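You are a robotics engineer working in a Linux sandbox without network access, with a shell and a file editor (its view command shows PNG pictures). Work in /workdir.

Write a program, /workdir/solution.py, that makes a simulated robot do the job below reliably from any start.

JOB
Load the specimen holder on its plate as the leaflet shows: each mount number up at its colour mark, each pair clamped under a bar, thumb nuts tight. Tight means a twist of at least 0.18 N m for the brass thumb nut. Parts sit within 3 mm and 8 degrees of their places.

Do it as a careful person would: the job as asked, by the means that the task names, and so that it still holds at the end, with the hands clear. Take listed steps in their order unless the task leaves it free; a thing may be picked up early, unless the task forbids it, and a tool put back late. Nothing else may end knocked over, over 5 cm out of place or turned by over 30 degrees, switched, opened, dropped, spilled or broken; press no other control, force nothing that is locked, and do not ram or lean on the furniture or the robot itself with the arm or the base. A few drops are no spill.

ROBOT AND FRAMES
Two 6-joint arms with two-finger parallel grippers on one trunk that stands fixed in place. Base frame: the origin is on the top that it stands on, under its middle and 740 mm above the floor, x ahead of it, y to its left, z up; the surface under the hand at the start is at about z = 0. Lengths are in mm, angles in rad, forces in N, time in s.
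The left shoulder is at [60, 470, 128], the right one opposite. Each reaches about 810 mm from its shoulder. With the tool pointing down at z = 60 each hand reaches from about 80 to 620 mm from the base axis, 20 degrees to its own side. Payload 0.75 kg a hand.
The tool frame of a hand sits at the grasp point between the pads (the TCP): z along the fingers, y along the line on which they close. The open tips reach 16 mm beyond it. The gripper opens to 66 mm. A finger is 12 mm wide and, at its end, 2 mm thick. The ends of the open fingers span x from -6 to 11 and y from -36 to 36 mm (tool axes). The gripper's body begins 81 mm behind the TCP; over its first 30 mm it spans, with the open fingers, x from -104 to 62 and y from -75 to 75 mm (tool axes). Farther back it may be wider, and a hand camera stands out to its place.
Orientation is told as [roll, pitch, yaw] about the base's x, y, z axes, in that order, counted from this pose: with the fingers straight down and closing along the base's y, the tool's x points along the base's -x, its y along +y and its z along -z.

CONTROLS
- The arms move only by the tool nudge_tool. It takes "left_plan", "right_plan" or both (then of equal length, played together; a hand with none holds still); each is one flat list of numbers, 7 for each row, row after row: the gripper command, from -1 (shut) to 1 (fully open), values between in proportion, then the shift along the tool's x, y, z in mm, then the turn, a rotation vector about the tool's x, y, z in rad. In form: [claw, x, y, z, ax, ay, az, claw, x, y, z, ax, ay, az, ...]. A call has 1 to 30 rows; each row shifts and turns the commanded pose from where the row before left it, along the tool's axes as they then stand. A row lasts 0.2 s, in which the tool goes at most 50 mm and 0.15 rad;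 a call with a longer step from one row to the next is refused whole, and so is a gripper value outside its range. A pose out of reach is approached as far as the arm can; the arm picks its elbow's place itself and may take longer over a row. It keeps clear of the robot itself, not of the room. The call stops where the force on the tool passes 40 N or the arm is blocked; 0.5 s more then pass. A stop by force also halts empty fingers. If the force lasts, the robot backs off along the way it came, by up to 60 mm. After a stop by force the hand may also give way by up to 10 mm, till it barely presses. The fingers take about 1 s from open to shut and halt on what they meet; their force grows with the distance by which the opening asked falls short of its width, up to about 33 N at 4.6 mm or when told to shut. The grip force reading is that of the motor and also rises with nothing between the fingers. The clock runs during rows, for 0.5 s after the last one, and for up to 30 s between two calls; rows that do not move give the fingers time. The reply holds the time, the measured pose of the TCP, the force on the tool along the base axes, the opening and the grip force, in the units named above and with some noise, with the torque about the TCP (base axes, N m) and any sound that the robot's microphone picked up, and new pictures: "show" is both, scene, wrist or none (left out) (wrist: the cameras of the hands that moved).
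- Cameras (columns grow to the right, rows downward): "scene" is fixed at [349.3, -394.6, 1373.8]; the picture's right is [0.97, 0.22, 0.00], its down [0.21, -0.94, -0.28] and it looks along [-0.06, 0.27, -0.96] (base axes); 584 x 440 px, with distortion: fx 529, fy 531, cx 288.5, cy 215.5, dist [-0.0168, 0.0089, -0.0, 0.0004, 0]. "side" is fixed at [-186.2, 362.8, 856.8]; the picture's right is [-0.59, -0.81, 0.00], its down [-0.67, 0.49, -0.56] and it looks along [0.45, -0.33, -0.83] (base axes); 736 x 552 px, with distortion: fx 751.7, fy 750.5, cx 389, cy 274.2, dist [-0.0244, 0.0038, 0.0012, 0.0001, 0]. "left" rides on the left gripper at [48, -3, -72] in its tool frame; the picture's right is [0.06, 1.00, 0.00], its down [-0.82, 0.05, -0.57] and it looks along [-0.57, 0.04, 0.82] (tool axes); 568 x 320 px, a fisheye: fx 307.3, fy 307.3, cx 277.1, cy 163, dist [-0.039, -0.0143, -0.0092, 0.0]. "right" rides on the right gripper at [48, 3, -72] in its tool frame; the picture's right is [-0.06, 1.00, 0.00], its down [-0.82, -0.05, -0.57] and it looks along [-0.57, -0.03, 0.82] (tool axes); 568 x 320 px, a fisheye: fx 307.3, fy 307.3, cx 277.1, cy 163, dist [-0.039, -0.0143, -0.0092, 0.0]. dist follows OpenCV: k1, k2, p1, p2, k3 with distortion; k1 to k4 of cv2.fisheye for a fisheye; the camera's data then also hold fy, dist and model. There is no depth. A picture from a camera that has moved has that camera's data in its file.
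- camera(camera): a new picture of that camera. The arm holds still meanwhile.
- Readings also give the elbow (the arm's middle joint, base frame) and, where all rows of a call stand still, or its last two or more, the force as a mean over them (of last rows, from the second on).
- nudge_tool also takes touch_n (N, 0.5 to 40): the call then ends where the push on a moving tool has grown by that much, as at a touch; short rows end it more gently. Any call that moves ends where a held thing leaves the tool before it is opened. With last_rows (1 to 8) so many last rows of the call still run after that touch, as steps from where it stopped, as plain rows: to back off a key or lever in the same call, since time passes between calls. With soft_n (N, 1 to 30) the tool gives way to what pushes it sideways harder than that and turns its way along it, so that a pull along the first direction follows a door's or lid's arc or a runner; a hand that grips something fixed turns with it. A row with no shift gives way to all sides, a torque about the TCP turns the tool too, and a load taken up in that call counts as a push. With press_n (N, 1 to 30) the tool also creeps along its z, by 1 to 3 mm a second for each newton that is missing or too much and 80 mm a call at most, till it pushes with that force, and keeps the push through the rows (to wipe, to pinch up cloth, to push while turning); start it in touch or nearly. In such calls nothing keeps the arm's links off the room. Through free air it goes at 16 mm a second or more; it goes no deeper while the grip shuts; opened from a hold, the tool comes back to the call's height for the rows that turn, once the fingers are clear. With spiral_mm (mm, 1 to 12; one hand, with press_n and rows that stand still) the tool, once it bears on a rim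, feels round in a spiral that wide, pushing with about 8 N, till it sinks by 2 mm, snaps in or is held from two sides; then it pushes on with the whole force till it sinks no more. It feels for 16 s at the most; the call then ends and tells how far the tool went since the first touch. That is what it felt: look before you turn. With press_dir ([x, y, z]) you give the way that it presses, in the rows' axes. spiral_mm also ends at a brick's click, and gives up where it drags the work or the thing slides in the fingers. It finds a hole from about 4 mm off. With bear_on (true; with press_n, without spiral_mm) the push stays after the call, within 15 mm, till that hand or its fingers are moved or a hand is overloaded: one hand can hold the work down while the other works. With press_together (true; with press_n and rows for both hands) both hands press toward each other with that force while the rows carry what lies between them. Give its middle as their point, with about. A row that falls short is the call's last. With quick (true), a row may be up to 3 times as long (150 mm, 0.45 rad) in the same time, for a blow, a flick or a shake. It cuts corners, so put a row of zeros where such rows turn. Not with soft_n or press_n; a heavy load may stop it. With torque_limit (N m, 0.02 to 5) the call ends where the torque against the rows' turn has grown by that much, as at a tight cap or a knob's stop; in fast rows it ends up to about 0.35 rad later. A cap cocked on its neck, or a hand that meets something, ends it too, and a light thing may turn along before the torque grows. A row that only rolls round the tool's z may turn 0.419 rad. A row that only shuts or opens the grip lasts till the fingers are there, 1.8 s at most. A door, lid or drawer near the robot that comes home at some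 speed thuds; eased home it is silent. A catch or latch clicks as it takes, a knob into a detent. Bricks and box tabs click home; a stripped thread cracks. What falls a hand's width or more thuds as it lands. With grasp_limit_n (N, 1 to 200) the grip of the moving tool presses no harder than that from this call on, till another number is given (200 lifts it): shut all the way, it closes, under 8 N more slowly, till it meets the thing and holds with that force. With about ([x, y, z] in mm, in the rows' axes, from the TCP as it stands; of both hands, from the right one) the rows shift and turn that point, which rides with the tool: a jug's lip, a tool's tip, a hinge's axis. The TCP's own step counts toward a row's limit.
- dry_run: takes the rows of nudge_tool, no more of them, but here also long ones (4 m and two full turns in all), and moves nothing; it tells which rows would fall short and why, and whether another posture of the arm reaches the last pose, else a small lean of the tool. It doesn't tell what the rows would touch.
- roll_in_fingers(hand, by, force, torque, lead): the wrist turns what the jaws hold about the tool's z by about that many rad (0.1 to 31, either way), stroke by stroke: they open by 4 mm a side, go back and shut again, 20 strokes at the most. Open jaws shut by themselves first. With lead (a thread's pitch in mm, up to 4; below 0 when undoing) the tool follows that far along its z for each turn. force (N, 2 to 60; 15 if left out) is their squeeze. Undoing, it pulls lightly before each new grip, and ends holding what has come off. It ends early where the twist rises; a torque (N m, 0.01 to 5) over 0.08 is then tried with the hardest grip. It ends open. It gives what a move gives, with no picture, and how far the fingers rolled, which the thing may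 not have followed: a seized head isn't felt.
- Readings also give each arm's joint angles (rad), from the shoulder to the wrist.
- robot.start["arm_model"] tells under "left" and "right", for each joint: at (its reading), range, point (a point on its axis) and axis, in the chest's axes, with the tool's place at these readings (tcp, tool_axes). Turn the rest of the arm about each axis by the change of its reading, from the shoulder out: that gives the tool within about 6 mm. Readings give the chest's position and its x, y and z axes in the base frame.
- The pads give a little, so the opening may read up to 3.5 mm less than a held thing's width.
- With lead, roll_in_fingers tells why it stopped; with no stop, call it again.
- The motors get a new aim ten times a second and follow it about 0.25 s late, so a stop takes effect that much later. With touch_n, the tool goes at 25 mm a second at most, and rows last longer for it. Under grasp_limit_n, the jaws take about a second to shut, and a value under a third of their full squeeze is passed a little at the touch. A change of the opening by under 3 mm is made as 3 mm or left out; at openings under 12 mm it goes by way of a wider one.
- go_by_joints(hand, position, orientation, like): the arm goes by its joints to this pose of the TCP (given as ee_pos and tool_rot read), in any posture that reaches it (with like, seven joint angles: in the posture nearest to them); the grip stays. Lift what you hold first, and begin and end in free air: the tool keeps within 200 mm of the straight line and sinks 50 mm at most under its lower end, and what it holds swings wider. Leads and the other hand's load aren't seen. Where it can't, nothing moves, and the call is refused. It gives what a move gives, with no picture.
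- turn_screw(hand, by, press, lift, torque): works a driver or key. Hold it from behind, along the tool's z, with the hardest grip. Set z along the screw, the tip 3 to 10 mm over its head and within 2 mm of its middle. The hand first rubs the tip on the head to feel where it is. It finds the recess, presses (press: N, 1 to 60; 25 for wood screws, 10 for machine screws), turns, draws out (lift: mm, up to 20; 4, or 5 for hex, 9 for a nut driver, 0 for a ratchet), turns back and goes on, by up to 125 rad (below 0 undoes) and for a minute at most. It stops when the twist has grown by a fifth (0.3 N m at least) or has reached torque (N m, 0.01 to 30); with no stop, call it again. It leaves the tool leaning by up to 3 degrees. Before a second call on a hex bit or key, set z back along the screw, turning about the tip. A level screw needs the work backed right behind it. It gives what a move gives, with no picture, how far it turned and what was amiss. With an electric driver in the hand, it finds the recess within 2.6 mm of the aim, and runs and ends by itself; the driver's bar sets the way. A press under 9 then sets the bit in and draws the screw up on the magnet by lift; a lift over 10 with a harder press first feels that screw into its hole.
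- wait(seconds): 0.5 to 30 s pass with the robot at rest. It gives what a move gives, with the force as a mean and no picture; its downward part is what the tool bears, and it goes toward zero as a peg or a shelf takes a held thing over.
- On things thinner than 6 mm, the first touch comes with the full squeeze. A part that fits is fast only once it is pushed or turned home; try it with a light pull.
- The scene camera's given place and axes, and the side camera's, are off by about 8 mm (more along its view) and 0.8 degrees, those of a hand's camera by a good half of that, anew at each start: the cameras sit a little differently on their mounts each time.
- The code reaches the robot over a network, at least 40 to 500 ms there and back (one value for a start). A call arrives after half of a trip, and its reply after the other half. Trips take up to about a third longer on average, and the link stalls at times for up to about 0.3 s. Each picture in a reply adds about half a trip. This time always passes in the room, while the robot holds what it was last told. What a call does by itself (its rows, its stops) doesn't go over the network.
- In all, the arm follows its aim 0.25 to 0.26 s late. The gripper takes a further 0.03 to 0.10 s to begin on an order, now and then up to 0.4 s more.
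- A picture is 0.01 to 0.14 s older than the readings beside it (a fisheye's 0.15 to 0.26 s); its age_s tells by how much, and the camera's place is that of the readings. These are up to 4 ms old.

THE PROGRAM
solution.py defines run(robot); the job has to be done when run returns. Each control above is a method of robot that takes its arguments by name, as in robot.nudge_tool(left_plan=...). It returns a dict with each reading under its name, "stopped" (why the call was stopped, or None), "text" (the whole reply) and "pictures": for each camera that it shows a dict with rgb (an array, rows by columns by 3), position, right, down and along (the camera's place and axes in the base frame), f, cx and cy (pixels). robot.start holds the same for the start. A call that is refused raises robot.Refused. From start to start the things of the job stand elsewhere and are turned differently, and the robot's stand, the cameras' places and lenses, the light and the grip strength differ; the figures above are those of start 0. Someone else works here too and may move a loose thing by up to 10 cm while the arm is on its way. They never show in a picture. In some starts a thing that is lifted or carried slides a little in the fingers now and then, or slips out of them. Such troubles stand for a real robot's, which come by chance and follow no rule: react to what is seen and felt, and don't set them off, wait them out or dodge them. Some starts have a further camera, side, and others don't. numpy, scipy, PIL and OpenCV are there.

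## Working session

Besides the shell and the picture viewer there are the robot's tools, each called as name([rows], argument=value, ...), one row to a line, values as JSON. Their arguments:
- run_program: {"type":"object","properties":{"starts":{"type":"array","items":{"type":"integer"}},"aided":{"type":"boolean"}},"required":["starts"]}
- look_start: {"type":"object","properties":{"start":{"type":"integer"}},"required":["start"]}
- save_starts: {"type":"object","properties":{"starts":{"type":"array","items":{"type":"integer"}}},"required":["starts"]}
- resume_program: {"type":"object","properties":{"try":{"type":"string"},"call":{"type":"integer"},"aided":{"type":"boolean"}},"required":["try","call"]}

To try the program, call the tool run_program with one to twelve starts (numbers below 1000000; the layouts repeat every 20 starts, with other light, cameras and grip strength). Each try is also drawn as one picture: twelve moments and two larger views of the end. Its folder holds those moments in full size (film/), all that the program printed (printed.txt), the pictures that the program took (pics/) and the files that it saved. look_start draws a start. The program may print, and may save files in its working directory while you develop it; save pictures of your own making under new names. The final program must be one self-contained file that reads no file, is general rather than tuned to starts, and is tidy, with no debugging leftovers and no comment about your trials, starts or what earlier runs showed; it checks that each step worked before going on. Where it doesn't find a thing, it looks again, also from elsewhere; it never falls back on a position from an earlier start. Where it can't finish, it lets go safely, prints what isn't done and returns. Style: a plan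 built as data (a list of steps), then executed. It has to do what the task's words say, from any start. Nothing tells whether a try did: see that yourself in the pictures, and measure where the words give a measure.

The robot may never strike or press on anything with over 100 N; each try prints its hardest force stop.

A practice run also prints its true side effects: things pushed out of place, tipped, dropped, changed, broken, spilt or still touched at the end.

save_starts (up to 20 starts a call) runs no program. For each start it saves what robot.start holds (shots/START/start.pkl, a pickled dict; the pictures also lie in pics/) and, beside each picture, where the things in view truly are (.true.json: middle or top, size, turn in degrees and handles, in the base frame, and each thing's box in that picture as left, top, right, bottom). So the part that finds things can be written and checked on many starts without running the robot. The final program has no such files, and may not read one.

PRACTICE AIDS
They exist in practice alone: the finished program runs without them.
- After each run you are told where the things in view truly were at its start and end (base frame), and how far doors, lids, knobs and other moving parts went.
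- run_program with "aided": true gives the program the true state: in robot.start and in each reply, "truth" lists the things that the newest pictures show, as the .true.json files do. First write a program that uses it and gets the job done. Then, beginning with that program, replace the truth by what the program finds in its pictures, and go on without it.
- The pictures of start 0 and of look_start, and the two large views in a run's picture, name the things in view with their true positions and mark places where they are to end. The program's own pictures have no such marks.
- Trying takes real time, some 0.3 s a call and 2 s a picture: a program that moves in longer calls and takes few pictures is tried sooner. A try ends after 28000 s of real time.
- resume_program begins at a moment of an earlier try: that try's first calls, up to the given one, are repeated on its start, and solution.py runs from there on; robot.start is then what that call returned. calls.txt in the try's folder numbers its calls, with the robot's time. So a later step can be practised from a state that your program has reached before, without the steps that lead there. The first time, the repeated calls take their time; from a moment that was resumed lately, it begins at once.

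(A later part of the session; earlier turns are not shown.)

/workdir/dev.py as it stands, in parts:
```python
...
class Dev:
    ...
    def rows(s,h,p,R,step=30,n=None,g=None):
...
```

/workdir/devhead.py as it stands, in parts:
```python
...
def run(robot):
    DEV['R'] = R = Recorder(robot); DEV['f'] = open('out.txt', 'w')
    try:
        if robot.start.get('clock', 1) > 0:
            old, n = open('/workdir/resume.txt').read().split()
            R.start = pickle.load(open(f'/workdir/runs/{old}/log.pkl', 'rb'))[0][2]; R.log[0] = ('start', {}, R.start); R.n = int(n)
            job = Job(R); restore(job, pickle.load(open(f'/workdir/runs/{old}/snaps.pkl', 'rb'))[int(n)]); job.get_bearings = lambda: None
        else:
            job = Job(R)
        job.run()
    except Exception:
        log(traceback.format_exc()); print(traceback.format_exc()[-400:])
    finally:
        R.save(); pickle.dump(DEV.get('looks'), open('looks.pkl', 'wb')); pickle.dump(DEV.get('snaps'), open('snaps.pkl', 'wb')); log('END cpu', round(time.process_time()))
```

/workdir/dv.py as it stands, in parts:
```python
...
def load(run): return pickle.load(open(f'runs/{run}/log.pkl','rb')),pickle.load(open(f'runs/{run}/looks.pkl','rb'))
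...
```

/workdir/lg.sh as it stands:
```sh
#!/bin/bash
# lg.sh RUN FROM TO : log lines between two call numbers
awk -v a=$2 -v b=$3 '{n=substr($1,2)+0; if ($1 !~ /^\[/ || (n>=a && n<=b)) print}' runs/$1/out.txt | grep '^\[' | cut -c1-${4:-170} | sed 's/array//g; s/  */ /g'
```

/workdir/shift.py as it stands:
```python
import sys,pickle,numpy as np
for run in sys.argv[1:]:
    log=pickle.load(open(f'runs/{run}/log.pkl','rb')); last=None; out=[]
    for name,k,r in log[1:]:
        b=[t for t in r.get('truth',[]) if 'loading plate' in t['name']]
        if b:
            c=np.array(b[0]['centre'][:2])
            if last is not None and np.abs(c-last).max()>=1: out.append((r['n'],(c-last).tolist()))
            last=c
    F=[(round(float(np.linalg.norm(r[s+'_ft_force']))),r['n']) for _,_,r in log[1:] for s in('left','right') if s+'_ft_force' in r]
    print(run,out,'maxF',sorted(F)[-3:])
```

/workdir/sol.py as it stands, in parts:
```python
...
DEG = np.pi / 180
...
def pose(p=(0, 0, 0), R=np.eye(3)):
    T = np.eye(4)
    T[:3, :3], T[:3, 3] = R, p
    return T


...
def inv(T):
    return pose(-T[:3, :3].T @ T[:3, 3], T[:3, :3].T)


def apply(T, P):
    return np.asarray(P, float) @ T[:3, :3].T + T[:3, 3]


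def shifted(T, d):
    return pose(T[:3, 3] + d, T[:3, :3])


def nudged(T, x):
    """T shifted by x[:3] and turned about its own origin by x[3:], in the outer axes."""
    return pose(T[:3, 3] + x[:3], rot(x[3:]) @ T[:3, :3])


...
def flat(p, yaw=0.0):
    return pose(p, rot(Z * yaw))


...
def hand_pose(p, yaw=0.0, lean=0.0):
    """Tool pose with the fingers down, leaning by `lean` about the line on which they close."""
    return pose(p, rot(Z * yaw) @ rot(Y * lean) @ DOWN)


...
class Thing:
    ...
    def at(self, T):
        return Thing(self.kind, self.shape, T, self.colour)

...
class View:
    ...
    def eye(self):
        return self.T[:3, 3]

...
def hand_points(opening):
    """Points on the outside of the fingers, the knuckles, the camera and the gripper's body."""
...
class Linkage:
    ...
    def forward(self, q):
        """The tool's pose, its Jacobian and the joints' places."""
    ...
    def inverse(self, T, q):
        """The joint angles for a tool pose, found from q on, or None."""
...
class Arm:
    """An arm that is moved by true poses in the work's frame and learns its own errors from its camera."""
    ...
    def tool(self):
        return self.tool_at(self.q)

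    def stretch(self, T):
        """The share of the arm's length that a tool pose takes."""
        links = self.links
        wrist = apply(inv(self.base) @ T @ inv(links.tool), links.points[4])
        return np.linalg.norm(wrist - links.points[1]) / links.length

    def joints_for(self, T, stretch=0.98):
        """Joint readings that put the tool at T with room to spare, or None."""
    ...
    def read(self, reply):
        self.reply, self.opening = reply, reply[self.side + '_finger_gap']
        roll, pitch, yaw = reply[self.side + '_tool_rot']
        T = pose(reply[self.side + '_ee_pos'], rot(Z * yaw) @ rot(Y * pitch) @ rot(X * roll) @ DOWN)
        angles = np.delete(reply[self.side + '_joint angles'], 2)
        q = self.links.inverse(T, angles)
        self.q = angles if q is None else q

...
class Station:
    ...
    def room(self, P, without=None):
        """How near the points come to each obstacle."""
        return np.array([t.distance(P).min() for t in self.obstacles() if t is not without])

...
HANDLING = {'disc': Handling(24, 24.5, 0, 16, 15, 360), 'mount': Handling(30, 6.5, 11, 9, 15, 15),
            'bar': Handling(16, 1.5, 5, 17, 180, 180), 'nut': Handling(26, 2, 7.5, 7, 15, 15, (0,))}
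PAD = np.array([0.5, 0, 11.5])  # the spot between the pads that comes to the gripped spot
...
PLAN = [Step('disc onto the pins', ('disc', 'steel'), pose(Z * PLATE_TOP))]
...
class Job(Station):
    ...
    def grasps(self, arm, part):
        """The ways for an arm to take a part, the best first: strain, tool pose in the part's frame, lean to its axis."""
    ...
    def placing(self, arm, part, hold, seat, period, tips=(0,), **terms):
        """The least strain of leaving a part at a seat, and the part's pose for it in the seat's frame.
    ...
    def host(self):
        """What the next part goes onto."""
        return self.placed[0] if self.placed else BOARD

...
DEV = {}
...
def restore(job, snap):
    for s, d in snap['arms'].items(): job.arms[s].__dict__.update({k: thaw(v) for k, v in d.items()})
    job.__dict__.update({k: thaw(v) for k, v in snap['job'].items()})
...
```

resume_program(try="019_start2", call=243, aided=true)

```text
start 2: the program crashed; ended at 1022 s after 268 calls; force stops 0; side effects: none; picture: runs/020_start2/film.png
truly, at the start (base frame, mm): six-place holder disc middle [320.0, 160.0, 41.0], turned -90.0 degrees; red bolt section mount middle [255.0, -179.0, 23.0], turned 81.0 degrees; red bolt section mount middle [407.0, -284.0, 23.0], turned -54.0 degrees; mount clamp bar middle [265.0, 300.0, 25.0], turned -90.0 degrees; green bolt section mount middle [405.0, -206.0, 23.0], turned 85.0 degrees; green bolt section mount middle [305.0, -290.0, 23.0], turned -103.0 degrees; mount clamp bar middle [320.0, 300.0, 25.0], turned -90.0 degrees; black bolt section mount middle [360.0, -175.0, 23.0], turned -90.0 degrees; black bolt section mount middle [270.0, -235.0, 23.0], turned -90.0 degrees; mount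 clamp bar middle [375.0, 300.0, 25.0], turned -90.0 degrees; brass thumb nut middle [267.0, -377.0, 20.0], turned 158.0 degrees; brass thumb nut middle [331.0, -418.0, 20.0], turned -153.0 degrees; brass thumb nut middle [378.0, -424.0, 20.0], turned 177.0 degrees; loading plate middle [320.0, -35.0, 26.0], turned -90.0 degrees; specimen holder work board middle [310.0, -35.0, 10.0], turned -90.0 degrees; specimen holder leaflet middle [545.0, -35.0, 133.0], turned -90.0 degrees
truly, at the end (base frame, mm): six-place holder disc middle [320.0, -36.0, 45.0], turned -90.0 degrees; red bolt section mount middle [281.0, -13.0, 38.0], turned 95.0 degrees; red bolt section mount middle [280.0, -58.0, 38.0], turned -10.0 degrees; mount clamp bar middle [281.0, -35.0, 54.0], turned -90.0 degrees; green bolt section mount middle [358.0, -59.0, 38.0], turned 69.0 degrees; green bolt section mount middle [320.0, -80.0, 38.0], turned -134.0 degrees; mount clamp bar middle [339.0, -69.0, 54.0], turned -151.0 degrees; black bolt section mount middle [320.0, 9.0, 38.0], turned -130.0 degrees; black bolt section mount middle [359.0, -14.0, 38.0], turned -11.0 degrees; mount clamp bar middle [340.0, -3.0, 54.0], turned -30.0 degrees; brass thumb nut middle [281.0, -35.0, 66.0], turned -122.0 degrees; brass thumb nut middle [339.0, -70.0, 66.0], turned 18.0 degrees; brass thumb nut middle [340.0, -2.0, 66.0], turned -119.0 degrees; orange cloth middle [279.0, -532.0, 22.0], its own corners [[346.0, -505.0, 17.0], [326.0, -617.0, 22.0], [333.0, -561.0, 52.0], [242.0, -446.0, 1.0]], 22% lying open; loading plate middle [320.0, -35.0, 26.0], turned -90.0 degrees; specimen holder work board middle [310.0, -35.0, 10.0], turned -90.0 degrees
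Traceback (most recent call last):
  File "solution.py", line 1600, in run
    R.save(); pickle.dump(DEV.get('looks'), open('looks.pkl', 'wb')); pickle.dump(DEV.get('snaps'), open('snaps.pkl', 'wb')); log('END cpu', round(time.process_time()))
              ~~~~~~~~~~~^^^^^^^^^^^^^^^^^^^^^^^^^^^^^^^^^^^^^^^^^^^
AttributeError: Can't get local object 'run.<locals>.<lambda>'
```

```bash
cd /workdir && grep "first\|stroke\|tight\|regrip\|placed\|TROUBLE\|choose\|Error" runs/020_start2/out.txt | sed 's/array//g; s/  */ /g' | cut -c1-230; python shift.py 020_start2
```

```text
[243 0] STEP nut tight on the red pair
[243 0] choose right [ -53.2 -342.44 19.53] 0 None
[256 566] first 4.91772536449777 [ 0.23 -1.1 4.4 ] [0.7, 0.8, 4.8] 0.03877640196242748 ('true', ([-38., 0., 72.]), 38.0, 0)
[259 573] regrip [ 0.83 -0.15 -0.07]
[261 578] stroke 4.1 [ 0. -0.04] [0.9, 1.9, -0.1] ('true', ([-39., -1., 71.]), 78.0, 0)
[264 585] regrip [-0.49 0.26 0.94]
[266 590] stroke 3.2 [ 0. -0.] [-0.1, -0.7, 1.7] ('true', ([-39., 0., 70.]), 118.0, 0)
[269 597] regrip [-0.79 0.26 1.12]
[271 603] stroke 2.3 [0. 0.04] [-0.1, -0.8, -0.8] ('true', ([-39., 0., 69.]), 158.0, 0)
[274 609] regrip [0.1 0.95 1.2 ]
[276 615] stroke 1.4 [0. 0.] [0.6, 1.7, 0.2] ('true', ([-39., -1., 68.]), -162.0, 0)
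[280 623] regrip [ 0.21 -0.45 -0.13]
[297 643] stroke 0.5 [ 0. -0.05 0.04 -0.02 0.02 -0.02 -0.01 0.05 0.01 0.01 0.02 0.01 -0.03 0.03 0.04 -0.02 0.02] [0.7, 1.7, 0.7] ('true', ([-39., -1., 68.]), -117.0, 0)
[300 649] regrip [-0.09 0.55 -0.3 ]
[318 671] stroke -0.3 [ 0. -0.01 0.01 0.01 0.01 0.05 -0.03 0. 0. 0. 0.03 0. -0. -0. -0.01 0. -0.04 -0.01] [2.2, 1.9, 0.5] ('true', ([-39., -1., 67.]), -78.0, 0)
[321 677] regrip [-0.26 -0.85 -0.15]
[330 688] tight [0. 0.06 0.11 0.18 0.21 0.15 0.13 0.14 0.11] 0.0302368202053908 ('true', ([-39., 0., 66.]), -122.0, 0) 24.6 22.8
[333 692] placed nut tight on the red pair 65 0.86 [-0.29 1.03 0.18] [-0.01 -1.09 -0.18] ('true', ([-39., 0., 66.]), -122.0, 0)
[333 692] STEP nut tight on the green pair
[333 692] choose right [ 10.86 -383.07 19.48] 0 None
[351 736] first 5.439385128231535 [ 0.07 -0.03 3.31] [-0.6, 0.5, 4.3] 0.04999435033627741 ('true', ([ 19., -34., 72.]), 69.0, 0)
[354 743] regrip [-0.22 0.37 -0.64]
[356 748] stroke 4.1 [ 0. -0.02] [-3.2, -2.2, -0.2] ('true', ([ 19., -34., 71.]), 108.0, 0)
[359 755] regrip [0.31 0.47 1.09]
[361 760] stroke 3.2 [ 0. -0.02] [2.6, 3.7, -3.4] ('true', ([ 19., -34., 70.]), 149.0, 0)
[364 767] regrip [-0.99 -0.03 -0.76]
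[366 772] stroke 2.3 [0. 0.02] [-2.5, -3.4, 0.5] ('true', ([ 20., -34., 69.]), -171.0, 0)
[369 779] regrip [ 1.01 -0.04 0.94]
[371 784] stroke 1.4 [ 0. -0.] [3.8, 4.5, 0.5] ('true', ([ 19., -34., 68.]), -131.0, 0)
[375 792] regrip [-0.3 0.36 -0.68]
[393 813] stroke 0.5 [ 0. 0.02 -0.01 0.02 0. -0.03 0.03 0.03 0.03 0.02 -0.01 0.01 -0.06 0. 0.01 0.01 -0.02 -0.03] [-1.6, -2.0, 0.4] ('true', ([ 20., -34., 67.]), -91.0, 0)
[396 820] regrip [ 0.71 -0.34 0.59]
[416 844] tight [ 0. 0.02 0.03 -0. 0.01 0.04 0.01 -0.01 -0.01 0.03 0.02 0.04 0.07 0.14 0.22 0.21 0.23 0.19 0.11 0.17] 0.0354930141021286 ('true', ([ 19., -35., 66.]), 18.0, 0) 24.3 22.2
[419 848] placed nut tight on the green pair 64 0.8 [-0.68 -0.3 -0.6 ] [ 1.93 0.93 -1.21] ('true', ([ 19., -35., 66.]), 18.0, 0)
[419 848] STEP nut tight on the black pair
[419 848] choose right [ 58.02 -389.08 19.48] 0 None
[433 884] first 6.207126389319569 [ 0.16 -0.3 4.48] [1.5, 1.6, -6.5] 0.045570684464238086 ('true', ([20., 33., 72.]), 12.0, 0)
[436 891] regrip [0.02 0.09 1.77]
[438 896] stroke 4.1 [ 0. -0.03] [0.4, 0.0, -2.3] ('true', ([19., 33., 71.]), 52.0, 0)
[442 904] regrip [ 0.02 -0.11 -1.24]
[444 910] stroke 3.2 [0. 0.05] [-0.7, -0.6, 0.5] ('true', ([19., 33., 70.]), 93.0, 0)
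[447 916] regrip [0.21 0.28 0.54]
[449 922] stroke 2.3 [ 0. -0.] [1.4, 3.0, -0.3] ('true', ([19., 33., 70.]), 133.0, 0)
[452 929] regrip [-0.2 -0.02 -0.87]
[454 934] stroke 1.4 [ 0. -0.] [0.4, 0.0, 0.5] ('true', ([19., 33., 68.]), 173.0, 0)
[457 941] regrip [ 0.63 -0.22 1.64]
[474 961] stroke 0.5 [ 0. -0.01 -0.01 0.02 -0.01 -0. 0. 0.01 0. 0.02 0.01 0. 0.01 -0.03 -0.02 -0.01 0.01] [2.6, 2.2, 0.8] ('true', ([19., 32., 68.]), -144.0, 1)
[477 968] regrip [ 0.51 -0.02 0.83]
[494 989] stroke -0.3 [ 0. -0.02 0.03 0.01 0.03 -0. 0.01 0.03 -0.01 -0.01 0.01 -0. -0.02 -0. 0.02 0.03 0.07] [-1.7, -3.6, -0.2] ('true', ([20., 34., 66.]), -99.0, 0)
[497 996] regrip [-0.79 -0.71 -0.23]
[505 1005] tight [0. 0.21 0.16 0.16 0.15 0.14 0.14 0.23] 0.03 ('true', ([20., 33., 66.]), -119.0, 0) 25.0 23.5
[508 1009] placed nut tight on the black pair 66 0.84 [1.01 0.01 1.36] [1.52 0.12 0.04] ('true', ([20., 33., 66.]), -119.0, 0)
020_start2 [(413, [0.0, -1.0]), (486, [0.0, 1.0])] maxF [(11, 483), (11, 484), (11, 486)]
```

```bash
cd /workdir && sed -i 's/; job.get_bearings = lambda: None/; Job.get_bearings = lambda s: None/' devhead.py && sed -n '328,332p;80,90p' runs/020_start2/calls.txt; cat > exp/n4.py <<'E'
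import numpy as np
def run(robot):
    f=open('out.txt','w'); S={}
    def show(tag,r):
        T=r.get('truth',[]); nut=[t for t in T if 'nut' in t['name'] and t['centre'][2]>50 or 'disc' in t['name']]
        print(tag,r['right_ee_pos'],r['right_joint angles'][6],'F',r['right_ft_force'],'T',r['right_torque'][2],r['right_finger_gap'],r['right_grasp_force'],[(t['centre'][:2],t['yaw']) for t in nut],r['stopped'] or '',file=f,flush=True)
    def roll(a,n=1,g=-1,quiet=False,**k):
        r=robot.nudge_tool(right_plan=[g,0,0,0,0,0,a/n]*n,**k)
        if not quiet: show('roll %.2f/%d'%(a,n),r)
        return r
    def regrip(back):
        roll(0,2,0.1,True); roll(-back,int(back/0.41)+1,0.1,True); roll(0,2,-1,True)
    robot.camera(camera='right')
    roll(0)
    regrip(0.6)
    for i in range(8): roll(0.04)
    regrip(0.32); roll(0.2)
    regrip(0.2); roll(0.41)
    regrip(0.41); roll(0.41)
    regrip(0.41); roll(0.41)
    regrip(0.41); roll(0.82,2)
    regrip(0.82); roll(0.82,2)
    regrip(0.82); roll(1.64,4)
    regrip(1.64); roll(1.64,4)
    regrip(1.64)
    for i in range(8): roll(0.04)
    roll(0,2,0.1)
    for t in (0.18,0.22):
        r=robot.roll_in_fingers(hand='right',by=0.6,force=40,torque=t,lead=1.0); show('builtin %.2f'%t,r)
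E
cp exp/n4.py solution.py
```

```text
80 204.4 s nudge_tool
81 206.0 s nudge_tool
82 210.7 s nudge_tool
83 211.2 s camera
84 213.0 s nudge_tool
85 214.9 s nudge_tool
86 215.4 s camera
87 217.1 s nudge_tool
88 218.4 s nudge_tool
89 219.7 s nudge_tool
90 221.4 s nudge_tool
328 686.1 s nudge_tool
329 687.3 s nudge_tool
330 688.4 s nudge_tool
331 690.0 s nudge_tool
332 692.3 s nudge_tool
```

resume_program(try="020_start2", call=330, aided=true)

```text
start 2: the program ran to its end; ended at 774 s after 59 calls; force stops 0; side effects: none; picture: runs/021_start2/film.png
truly, at the start (base frame, mm): six-place holder disc middle [320.0, 160.0, 41.0], turned -90.0 degrees; red bolt section mount middle [255.0, -179.0, 23.0], turned 81.0 degrees; red bolt section mount middle [407.0, -284.0, 23.0], turned -54.0 degrees; mount clamp bar middle [265.0, 300.0, 25.0], turned -90.0 degrees; green bolt section mount middle [405.0, -206.0, 23.0], turned 85.0 degrees; green bolt section mount middle [305.0, -290.0, 23.0], turned -103.0 degrees; mount clamp bar middle [320.0, 300.0, 25.0], turned -90.0 degrees; black bolt section mount middle [360.0, -175.0, 23.0], turned -90.0 degrees; black bolt section mount middle [270.0, -235.0, 23.0], turned -90.0 degrees; mount clamp bar middle [375.0, 300.0, 25.0], turned -90.0 degrees; brass thumb nut middle [267.0, -377.0, 20.0], turned 158.0 degrees; brass thumb nut middle [331.0, -418.0, 20.0], turned -153.0 degrees; brass thumb nut middle [378.0, -424.0, 20.0], turned 177.0 degrees; loading plate middle [320.0, -35.0, 26.0], turned -90.0 degrees; specimen holder work board middle [310.0, -35.0, 10.0], turned -90.0 degrees; specimen holder leaflet middle [545.0, -35.0, 133.0], turned -90.0 degrees
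truly, at the end (base frame, mm): six-place holder disc middle [328.0, -14.0, 45.0], turned -91.0 degrees; red bolt section mount middle [289.0, 9.0, 38.0], turned 95.0 degrees; red bolt section mount middle [288.0, -36.0, 38.0], turned -10.0 degrees; mount clamp bar middle [289.0, -13.0, 54.0], turned -91.0 degrees; green bolt section mount middle [366.0, -37.0, 38.0], turned 69.0 degrees; green bolt section mount middle [328.0, -59.0, 38.0], turned -134.0 degrees; mount clamp bar middle [347.0, -48.0, 54.0], turned -151.0 degrees; black bolt section mount middle [328.0, 31.0, 38.0], turned -130.0 degrees; black bolt section mount middle [367.0, 8.0, 38.0], turned -11.0 degrees; mount clamp bar middle [348.0, 19.0, 54.0], turned -30.0 degrees; brass thumb nut middle [289.0, -13.0, 66.0], turned -130.0 degrees; brass thumb nut middle [337.0, -398.0, 20.0], turned -153.0 degrees; brass thumb nut middle [384.0, -404.0, 20.0], turned 177.0 degrees; loading plate middle [328.0, -14.0, 26.0], turned -90.0 degrees; specimen holder work board middle [318.0, -15.0, 10.0], turned -90.0 degrees; specimen holder leaflet middle [545.0, -35.0, 133.0], turned -90.0 degrees
```

```bash
cd /workdir && cat runs/021_start2/out.txt
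```

```text
roll 0.00/1 [288.1, -40.9, 80.9] -1.648 F [-0.9, -3.4, 0.6] T 0.07 24.6 23.2 [([320.0, -35.0], -91.0), ([281.0, -35.0], -122.0)] 
roll 0.04/1 [287.8, -40.5, 80.8] -2.224 F [0.5, 0.5, 1.7] T 0.19 24.6 23.2 [([320.0, -35.0], -90.0), ([281.0, -35.0], -122.0)] 
roll 0.04/1 [287.9, -40.1, 80.8] -2.18 F [0.6, -1.0, 3.1] T 0.21 24.8 22.4 [([320.0, -35.0], -91.0), ([281.0, -35.0], -123.0)] 
roll 0.04/1 [287.4, -40.2, 80.9] -2.133 F [-0.9, -0.5, 3.1] T 0.13 24.8 23.4 [([320.0, -35.0], -91.0), ([281.0, -35.0], -123.0)] 
roll 0.04/1 [287.8, -40.1, 80.8] -2.098 F [1.0, 0.6, 2.4] T 0.13 24.8 22.5 [([320.0, -35.0], -91.0), ([281.0, -35.0], -123.0)] 
roll 0.04/1 [288.3, -40.3, 80.8] -2.047 F [1.0, 0.5, 4.2] T 0.09 24.8 23.0 [([320.0, -35.0], -91.0), ([281.0, -35.0], -124.0)] 
roll 0.04/1 [288.4, -40.3, 80.7] -2.016 F [0.3, -1.9, 0.4] T 0.15 24.8 23.0 [([320.0, -35.0], -91.0), ([281.0, -35.0], -124.0)] 
roll 0.04/1 [288.8, -40.5, 80.7] -1.981 F [0.5, -1.0, -0.5] T 0.21 24.8 23.0 [([320.0, -35.0], -91.0), ([281.0, -35.0], -124.0)] 
roll 0.04/1 [289.4, -40.6, 80.9] -1.941 F [0.4, -1.0, 1.1] T 0.16 24.6 23.2 [([320.0, -35.0], -91.0), ([281.0, -35.0], -124.0)] 
roll 0.20/1 [288.1, -40.3, 80.7] -2.058 F [1.0, -0.4, 1.7] T 0.14 24.8 23.2 [([320.0, -35.0], -90.0), ([281.0, -35.0], -124.0)] 
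roll 0.41/1 [290.2, -41.1, 80.2] -1.852 F [0.0, -0.3, 3.0] T 0.18 24.6 23.0 [([320.0, -35.0], -91.0), ([281.0, -34.0], -125.0)] 
roll 0.41/1 [290.1, -40.9, 80.0] -1.859 F [1.4, 1.8, 3.3] T 0.23 24.6 22.7 [([320.0, -35.0], -91.0), ([281.0, -35.0], -125.0)] 
roll 0.41/1 [290.1, -40.8, 80.2] -1.855 F [0.1, -2.6, 1.6] T 0.22 24.8 23.3 [([320.0, -35.0], -91.0), ([281.0, -34.0], -126.0)] 
roll 0.82/2 [292.9, -45.4, 79.7] -1.431 F [-1.2, -7.9, 1.8] T 0.12 22.2 22.7 [([320.0, -35.0], -91.0), ([281.0, -34.0], -127.0)] 
roll 0.82/2 [288.6, -41.5, 80.0] -1.447 F [-1.6, -3.0, 0.1] T 0.21 24.6 23.0 [([320.0, -35.0], -91.0), ([281.0, -34.0], -128.0)] 
roll 1.64/4 [290.9, -48.5, 77.6] -0.599 F [1.9, 0.3, 0.6] T 0.0 0.0 18.3 [([324.0, -24.0], -90.0), ([285.0, -24.0], -129.0)] stopped in row 4 (right hand): the held thing left the tool; the commanded pose is now the measured one
roll 1.64/4 [289.4, -49.5, 78.5] -0.604 F [-0.7, -2.6, 1.6] T 0.0 0.0 17.7 [([323.0, -25.0], -90.0), ([284.0, -25.0], -129.0)] 
roll 0.04/1 [293.3, -49.1, 79.5] -2.204 F [1.0, -0.1, -0.2] T 0.01 0.0 18.2 [([323.0, -26.0], -90.0), ([284.0, -26.0], -129.0)] 
roll 0.04/1 [293.1, -49.2, 79.4] -2.162 F [1.9, -0.1, 5.4] T 0.04 0.0 18.0 [([323.0, -26.0], -90.0), ([284.0, -26.0], -129.0)] 
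roll 0.04/1 [293.0, -49.4, 79.2] -2.128 F [1.3, 0.1, 5.5] T 0.02 0.0 18.8 [([323.0, -26.0], -90.0), ([284.0, -26.0], -129.0)] 
roll 0.04/1 [292.8, -49.3, 79.3] -2.082 F [-0.1, -1.5, 2.5] T 0.01 0.0 17.9 [([323.0, -26.0], -90.0), ([284.0, -25.0], -129.0)] 
roll 0.04/1 [292.5, -49.3, 79.1] -2.049 F [-0.7, -0.9, 4.6] T 0.02 0.0 18.2 [([323.0, -26.0], -91.0), ([284.0, -25.0], -130.0)] 
roll 0.04/1 [292.3, -49.3, 79.1] -2.009 F [1.5, 0.0, 3.5] T 0.03 0.0 18.1 [([323.0, -26.0], -91.0), ([284.0, -25.0], -130.0)] 
roll 0.04/1 [292.1, -49.4, 79.1] -1.969 F [-1.4, -3.2, 5.5] T 0.06 0.0 18.4 [([323.0, -26.0], -91.0), ([284.0, -25.0], -130.0)] 
roll 0.04/1 [291.9, -49.5, 79.2] -1.923 F [-1.8, -4.0, 3.8] T 0.07 0.0 17.8 [([323.0, -25.0], -91.0), ([284.0, -25.0], -130.0)] 
roll 0.00/2 [292.6, -54.9, 80.1] -1.929 F [-3.3, -11.4, 6.8] T 0.11 33.1 0.0 [([328.0, -14.0], -91.0), ([289.0, -13.0], -130.0)] 
builtin 0.18 [290.6, -50.0, 79.7] -1.922 F [-0.9, 0.7, 0.4] T 0.03 0.0 17.4 [([328.0, -14.0], -91.0), ([289.0, -13.0], -130.0)] the jaws are shut, and hold nothing
builtin 0.22 [290.6, -50.0, 79.6] -1.922 F [0.0, -0.6, 0.0] T 0.01 0.0 17.7 [([328.0, -14.0], -91.0), ([289.0, -13.0], -130.0)] the jaws are shut, and hold nothing
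```

```bash
cd /workdir; ./lg.sh 019_start4 172 196; python - <<'E'
import pickle,numpy as np
log=pickle.load(open('/workdir/runs/019_start4/log.pkl','rb'))
for name,k,r in log[1:]:
    if 185<=r['n']<=190 and 'left_ee_pos' in r: print(r['n'],len(k.get('left_plan',[]))//7,r['left_ee_pos'],r['left_tool_rot'],r['left_finger_gap'],r['left_ft_force'],[(t['centre'],t['yaw'],t['tilt']) for t in r['truth'] if 'clamp' in t['name'] and t['centre'][1]<100 or 'plate' in t['name']])
E
```

```text
[173 307] loose [-0.01 -0. -0.22] [-0.01 -0.37 0.01] ('true-hold', ([-0.67, -0.88, -0.37]), 1)
[173 307] held [0.73, 0.67] [-0.07 0.01 -0.1 ] [-0. -0.35 0. ] at [ 1.44 -0.21 18.18]
[173 307] look right 39 0.87 [ 0.12 -0.11 -0.2 ] [-0.11 -0.14 -0.06]
[173 307] host 144 0.99 [ 0.55 -0.22 0.32] [0.01 0.19 0.13]
[174 309] lower 17 [-0.04 0.54 16.39] [0.29 0.14 0.07] [-0.6, -0.4, 0.8]
[175 310] lower 14.5 [ 1.17 0.74 15.2 ] [ 0.26 -0.21 0.03] [1.0, 2.0, 0.9]
[176 311] lower 12.5 [-0.42 0.65 13.42] [ 0.03 -0.19 0.04] [-0.6, -0.3, 0.2]
[177 312] lower 4 [ 0.55 -0.51 4.12] [ 0. 0.11 -0.05] [0.8, 1.4, 1.1]
[178 314] lower -4 [ 0.43 -0.29 -0.38] [ 0.1 -0.19 -0.14] [0.0, 0.4, 6.0]
[181 317] look right 51 0.93 [-0.26 -0.34 -0.42] [ 0.12 -0.07 -0.05]
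[181 317] placed black mount 2 into its pocket 52 0.82 [ 0.69 -0.48 -0.35] [ 0.08 1.95 -0.77] ('true', ([ 0., 45., 38.]), -153.0, 0)
[181 317] STEP bar over the red pair
[181 317] MARK
[181 317] choose left [-55.04 335.52 25.08] 0 None
[184 327] look left 32 1.0 [-0.6 0.31 0.19] [ 0.04 0.13 -0. ]
[184 327] pick bar black [-53.94 334.82 24.95] 0.84 change [ 1.1 -0.7 -0.13] [ 0. -0. -0.31] ('true', ([-55., 335., 25.]), -90.0, 0)
[186 330] at [ 0.56 -0.31 -0.14]
[187 332] gripped 15.5 27.9
[189 336] loose [3.21 0.05 1.1 ] [-0.05 1.67 0.1 ] ('true-hold', ([2.71, 0.55, 2.95]), 4)
[189 336] held [0.6, 0.76] [3.21 0.05 1.1 ] [-0.05 1.67 0.1 ] at [ 3.28 0.05 13.33]
[189 336] look left 42 0.72 [2.05 3.8 0.8 ] [0.31 0.93 0.26]
[189 336] host 149 0.95 [ 0.57 -3.77 1.18] [0.17 0.09 0.21]
[192 339] loose [ 0.13 -0.05 0.13] [-0.03 3.56 -0.11] ('true-hold', ([-1.1 , 0.44, 1.12]), 2)
[192 339] held [0.82, 0.79] [ 0.05 -0.11 -0.12] [-0.01 0.06 0.1 ] at [ 3.33 -0.06 13.21]
[192 339] look left 46 0.85 [3.78 0.07 0.64] [-0.09 1.23 -0.2 ]
[192 339] host 163 0.95 [ 0.27 -3.88 1.09] [ 0.21 -0.06 0.2 ]
[193 340] lower 25 [ 0.24 0.62 21.89] [ 0.21 0.15 -0.13] [2.3, -3.4, -0.6]
[194 341] lower 22.5 [ 0.44 0.05 22.35] [-0.08 -0.25 -0.1 ] [3.1, -8.6, -0.3]
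[195 342] lower 20.5 [-0.19 -0.33 18.47] [-0.19 -0.02 -0.1 ] [0.4, -3.6, 0.3]
[196 343] lower 12 [-0.04 0.55 11.56] [ 0.04 -0.14 -0.07] [1.1, -2.5, 0.3]
185 7 [267.4, 301.6, 43.4] [0.01, 0.017, -1.599] 28.2 [-0.2, -0.1, 1.7] [([320.0, -35.0, 26.0], -90.0, 0)]
186 2 [265.9, 301.0, 39.0] [0.011, 0.014, -1.604] 28.2 [0.5, -0.2, 2.4] [([320.0, -35.0, 26.0], -90.0, 0)]
187 2 [265.6, 301.1, 38.1] [0.007, 0.016, -1.604] 15.5 [0.0, 1.2, 4.4] [([320.0, -35.0, 26.0], -90.0, 0)]
188 21 [283.0, -35.1, 86.9] [0.018, 0.032, -1.585] 15.5 [-3.2, 7.2, -0.6] [([282.0, -31.0, 72.0], -90.0, 4), ([321.0, -39.0, 26.0], -90.0, 0)]
190 2 [282.5, -42.0, 84.4] [0.008, -0.009, -1.586] 15.5 [3.7, -8.2, -0.4] [([281.0, -39.0, 70.0], -90.0, 2), ([321.0, -39.0, 26.0], -90.0, 0)]
```

```bash
cd /workdir && cat > u14.py <<'E'
from dv import *
import sys
class Fake:
    def __init__(s,start): s.start=start
for run in [f'019_start{i}' for i in (0,1,2,4,5,6,7,8,10)]:
    lg=load(run)[0]; st=lg[0][2]
    for side in('left','right'):
        arm=Arm(Fake(st),side); L=arm.links; cmd=L.tool.copy(); qc=L.at.copy(); rows=[]; prev=None
        for name,k,r in lg[1:]:
            if side+'_plan' not in k: continue
            if r['stopped']: break
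            for row in np.reshape(k[side+'_plan'],(-1,7)): cmd=cmd@nudged(np.eye(4),row[1:])
            arm.read(r); q=L.inverse(cmd,arm.q)
            if q is None: continue
            T,J,P=L.forward(arm.q)
            if abs(r[side+'_ft_force'][2])<4 and len(k[side+'_plan'])>7*4:
                h=lambda i: np.linalg.norm((T[:3,3]-P[i])[:2])
                rows.append([h(1),h(2),r[side+'_finger_gap'],T[2,3]-cmd[2,3],*(arm.q-q)*1000])
        R=np.array(rows); A=np.c_[np.ones(len(R)),R[:,0]/100]
        out=[]
        for j in (3,5,6,7):
            c=np.linalg.lstsq(A,R[:,j],rcond=None)[0]; out.append('%s +-%.1f'%(c.round(1),np.std(R[:,j]-A@c)))
        print(run,side,len(R),'reach',R[:,0].min().round(),R[:,0].max().round(),'dz',out[0],'q2',out[1],'q3',out[2],'q4',out[3])
E
python u14.py
```

```text
019_start0 left 25 reach 200.0 564.0 dz [ 8.4 -2.7] +-5.7 q2 [-13.9   5.1] +-11.2 q3 [-2.7  0.2] +-6.8 q4 [ 0.6 -1.4] +-5.0
019_start0 right 47 reach 196.0 550.0 dz [ 2.6 -0.6] +-5.7 q2 [-14.4   2.7] +-10.5 q3 [ 4.4 -0.3] +-8.7 q4 [ 7.  -0.9] +-7.1
019_start1 left 52 reach 180.0 633.0 dz [ 2.6 -1.8] +-5.5 q2 [-0.6  2.6] +-12.2 q3 [-2.1  0.3] +-7.6 q4 [ 1.3 -2.2] +-3.9
019_start1 right 31 reach 200.0 593.0 dz [ 4.7 -2.6] +-6.5 q2 [-7.1  4.3] +-13.2 q3 [ 5.4 -0.7] +-8.8 q4 [-17.4   0.4] +-4.1
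019_start2 left 29 reach 199.0 567.0 dz [ 6.3 -2.2] +-5.4 q2 [-13.4   5. ] +-11.8 q3 [ 2.2 -1.3] +-5.1 q4 [ 0.5 -0.6] +-5.6
019_start2 right 55 reach 191.0 546.0 dz [ 2.4 -0.5] +-5.4 q2 [-16.2   2.7] +-11.2 q3 [ 5.2 -0.2] +-6.9 q4 [10.7 -2.2] +-6.8
019_start4 left 24 reach 197.0 565.0 dz [ 6.8 -2.7] +-5.8 q2 [-7.7  4.2] +-11.7 q3 [-2.8  0.4] +-7.7 q4 [-8.6 -0.6] +-4.6
019_start4 right 52 reach 192.0 548.0 dz [ 7.4 -3.6] +-6.6 q2 [-4.7  4.1] +-12.5 q3 [-4.6  2.7] +-8.7 q4 [-18.3   0.1] +-2.9
019_start5 left 27 reach 195.0 560.0 dz [ 8.3 -3.3] +-5.6 q2 [-10.   5.] +-12.4 q3 [-1.6  0.5] +-6.4 q4 [-8.7 -0.3] +-3.8
019_start5 right 51 reach 192.0 547.0 dz [ 2.3 -0.5] +-5.6 q2 [-10.4   1.5] +-10.9 q3 [-0.3  1.2] +-7.2 q4 [ 8.2 -1.1] +-7.1
019_start6 left 28 reach 204.0 569.0 dz [ 7.6 -2.8] +-5.8 q2 [-12.6   4.9] +-11.9 q3 [ 0.1 -0. ] +-6.7 q4 [-6.9 -1.3] +-4.8
019_start6 right 54 reach 192.0 547.0 dz [ 2.2 -0.4] +-5.7 q2 [-11.2   1.9] +-10.8 q3 [1.3 0.2] +-7.3 q4 [ 4.8 -1.2] +-6.5
019_start7 left 28 reach 190.0 556.0 dz [ 6.1 -2.3] +-5.3 q2 [-9.8  4.3] +-11.9 q3 [-0.5 -0.6] +-6.3 q4 [-1.7 -0. ] +-5.0
019_start7 right 51 reach 182.0 553.0 dz [ 3.7 -1. ] +-5.8 q2 [-17.    3.7] +-11.5 q3 [ 3.4 -0.2] +-7.0 q4 [ 3.6 -0.9] +-6.7
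019_start8 left 29 reach 198.0 560.0 dz [ 6.8 -2.4] +-6.0 q2 [-10.3   3.9] +-12.1 q3 [-2.9  0.7] +-7.7 q4 [-7.7 -0.8] +-4.9
019_start8 right 52 reach 187.0 546.0 dz [ 2.1 -0.4] +-5.8 q2 [-13.5   2.5] +-11.2 q3 [ 3.4 -0.3] +-6.7 q4 [ 8.6 -1.2] +-6.7
019_start10 left 30 reach 193.0 567.0 dz [ 5.2 -2. ] +-5.8 q2 [-7.1  3.7] +-12.5 q3 [ 1.7 -1.2] +-6.8 q4 [-4.8  0. ] +-4.9
019_start10 right 53 reach 185.0 541.0 dz [ 1.6 -0.4] +-5.9 q2 [-10.3   1.8] +-11.9 q3 [1.8 0.2] +-7.9 q4 [ 6.7 -1.5] +-6.5
```

```bash
cd /workdir && cat >> dv.py <<'E'
class Fake:
    def __init__(s,start): s.start=start
def job_at(run,n,key=None):
    job=Job(Fake(load(run)[0][0][2]))
    if key: looks=load(run)[1]; restore(job,looks[max(k for k in looks if k<=n)][key])
    else: restore(job,pickle.load(open(f'runs/{run}/snaps.pkl','rb'))[n])
    DEV['echo']=True
    return job
E
python - <<'E'
from dv import *
job=job_at('019_start4',236); step=PLAN[9]; seat=job.host().T@step.seat
parts=[t for t in job.loose if t.kind=='bar']; print([(t.p,t.score) for t in parts])
how=HANDLING['bar']; plain=inv(hand_pose(Z*how.grip)@pose(-PAD))
for arm in job.arms.values():
    g=job.grasps(arm,parts[0]); print(arm.side,[(round(s),l) for s,_,l in g])
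    print(' seat',[round(job.placing(arm,parts[0],inv(x),seat,180,spare=1)[0],1) for _,x,_ in g], job.placing(arm,parts[0],plain,seat,180,spare=1)[0])
    for turn in (0,180):
        T=seat@flat((0,0,0),turn*DEG)@inv(plain); print('  ',arm.stretch(T),arm.stretch(shifted(T,Z*45)),job.room(apply(T,hand_points(24)),parts[0]).round(1),arm.joints_for(T,.99))
E
```

```text
[(array([117.23, 148.33,  23.16]), 0.713894139377675)]
left []
 seat [] 30.149022858090095
   0.9382346058450631 0.9596177507979883 [ 51.   27.   45.8 100.9 150.    8.7  29.4  46.2  46.1  28.3   4.4   7.2  31.   34.1 290.  317.7 341.9] [ 1.04  0.77  0.92 -0.02  1.45 -2.64]
   0.9398577157537975 0.961204753371151 [ 51.   27.   47.5  70.7 189.4   8.7  26.8  45.8  46.5  30.9   8.5   3.4  30.   35.5 280.4 298.3 336.4] [ 1.04  0.77  0.91 -0.02  1.46  0.5 ]
right []
 seat [] 16.771357865335993
   0.9259033613742672 0.9471043116474518 [ 51.   27.   45.8 100.9 150.    8.7  29.4  46.2  46.1  28.3   4.4   7.2  31.   34.1 290.  317.7 341.9] [ 1.03  0.74  0.97  0.03  1.42 -1.5 ]
   0.9260419773679219 0.9472398251681129 [ 51.   27.   47.5  70.7 189.4   8.7  26.8  45.8  46.5  30.9   8.5   3.4  30.   35.5 280.4 298.3 336.4] [1.03 0.74 0.97 0.03 1.42 1.64]
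```

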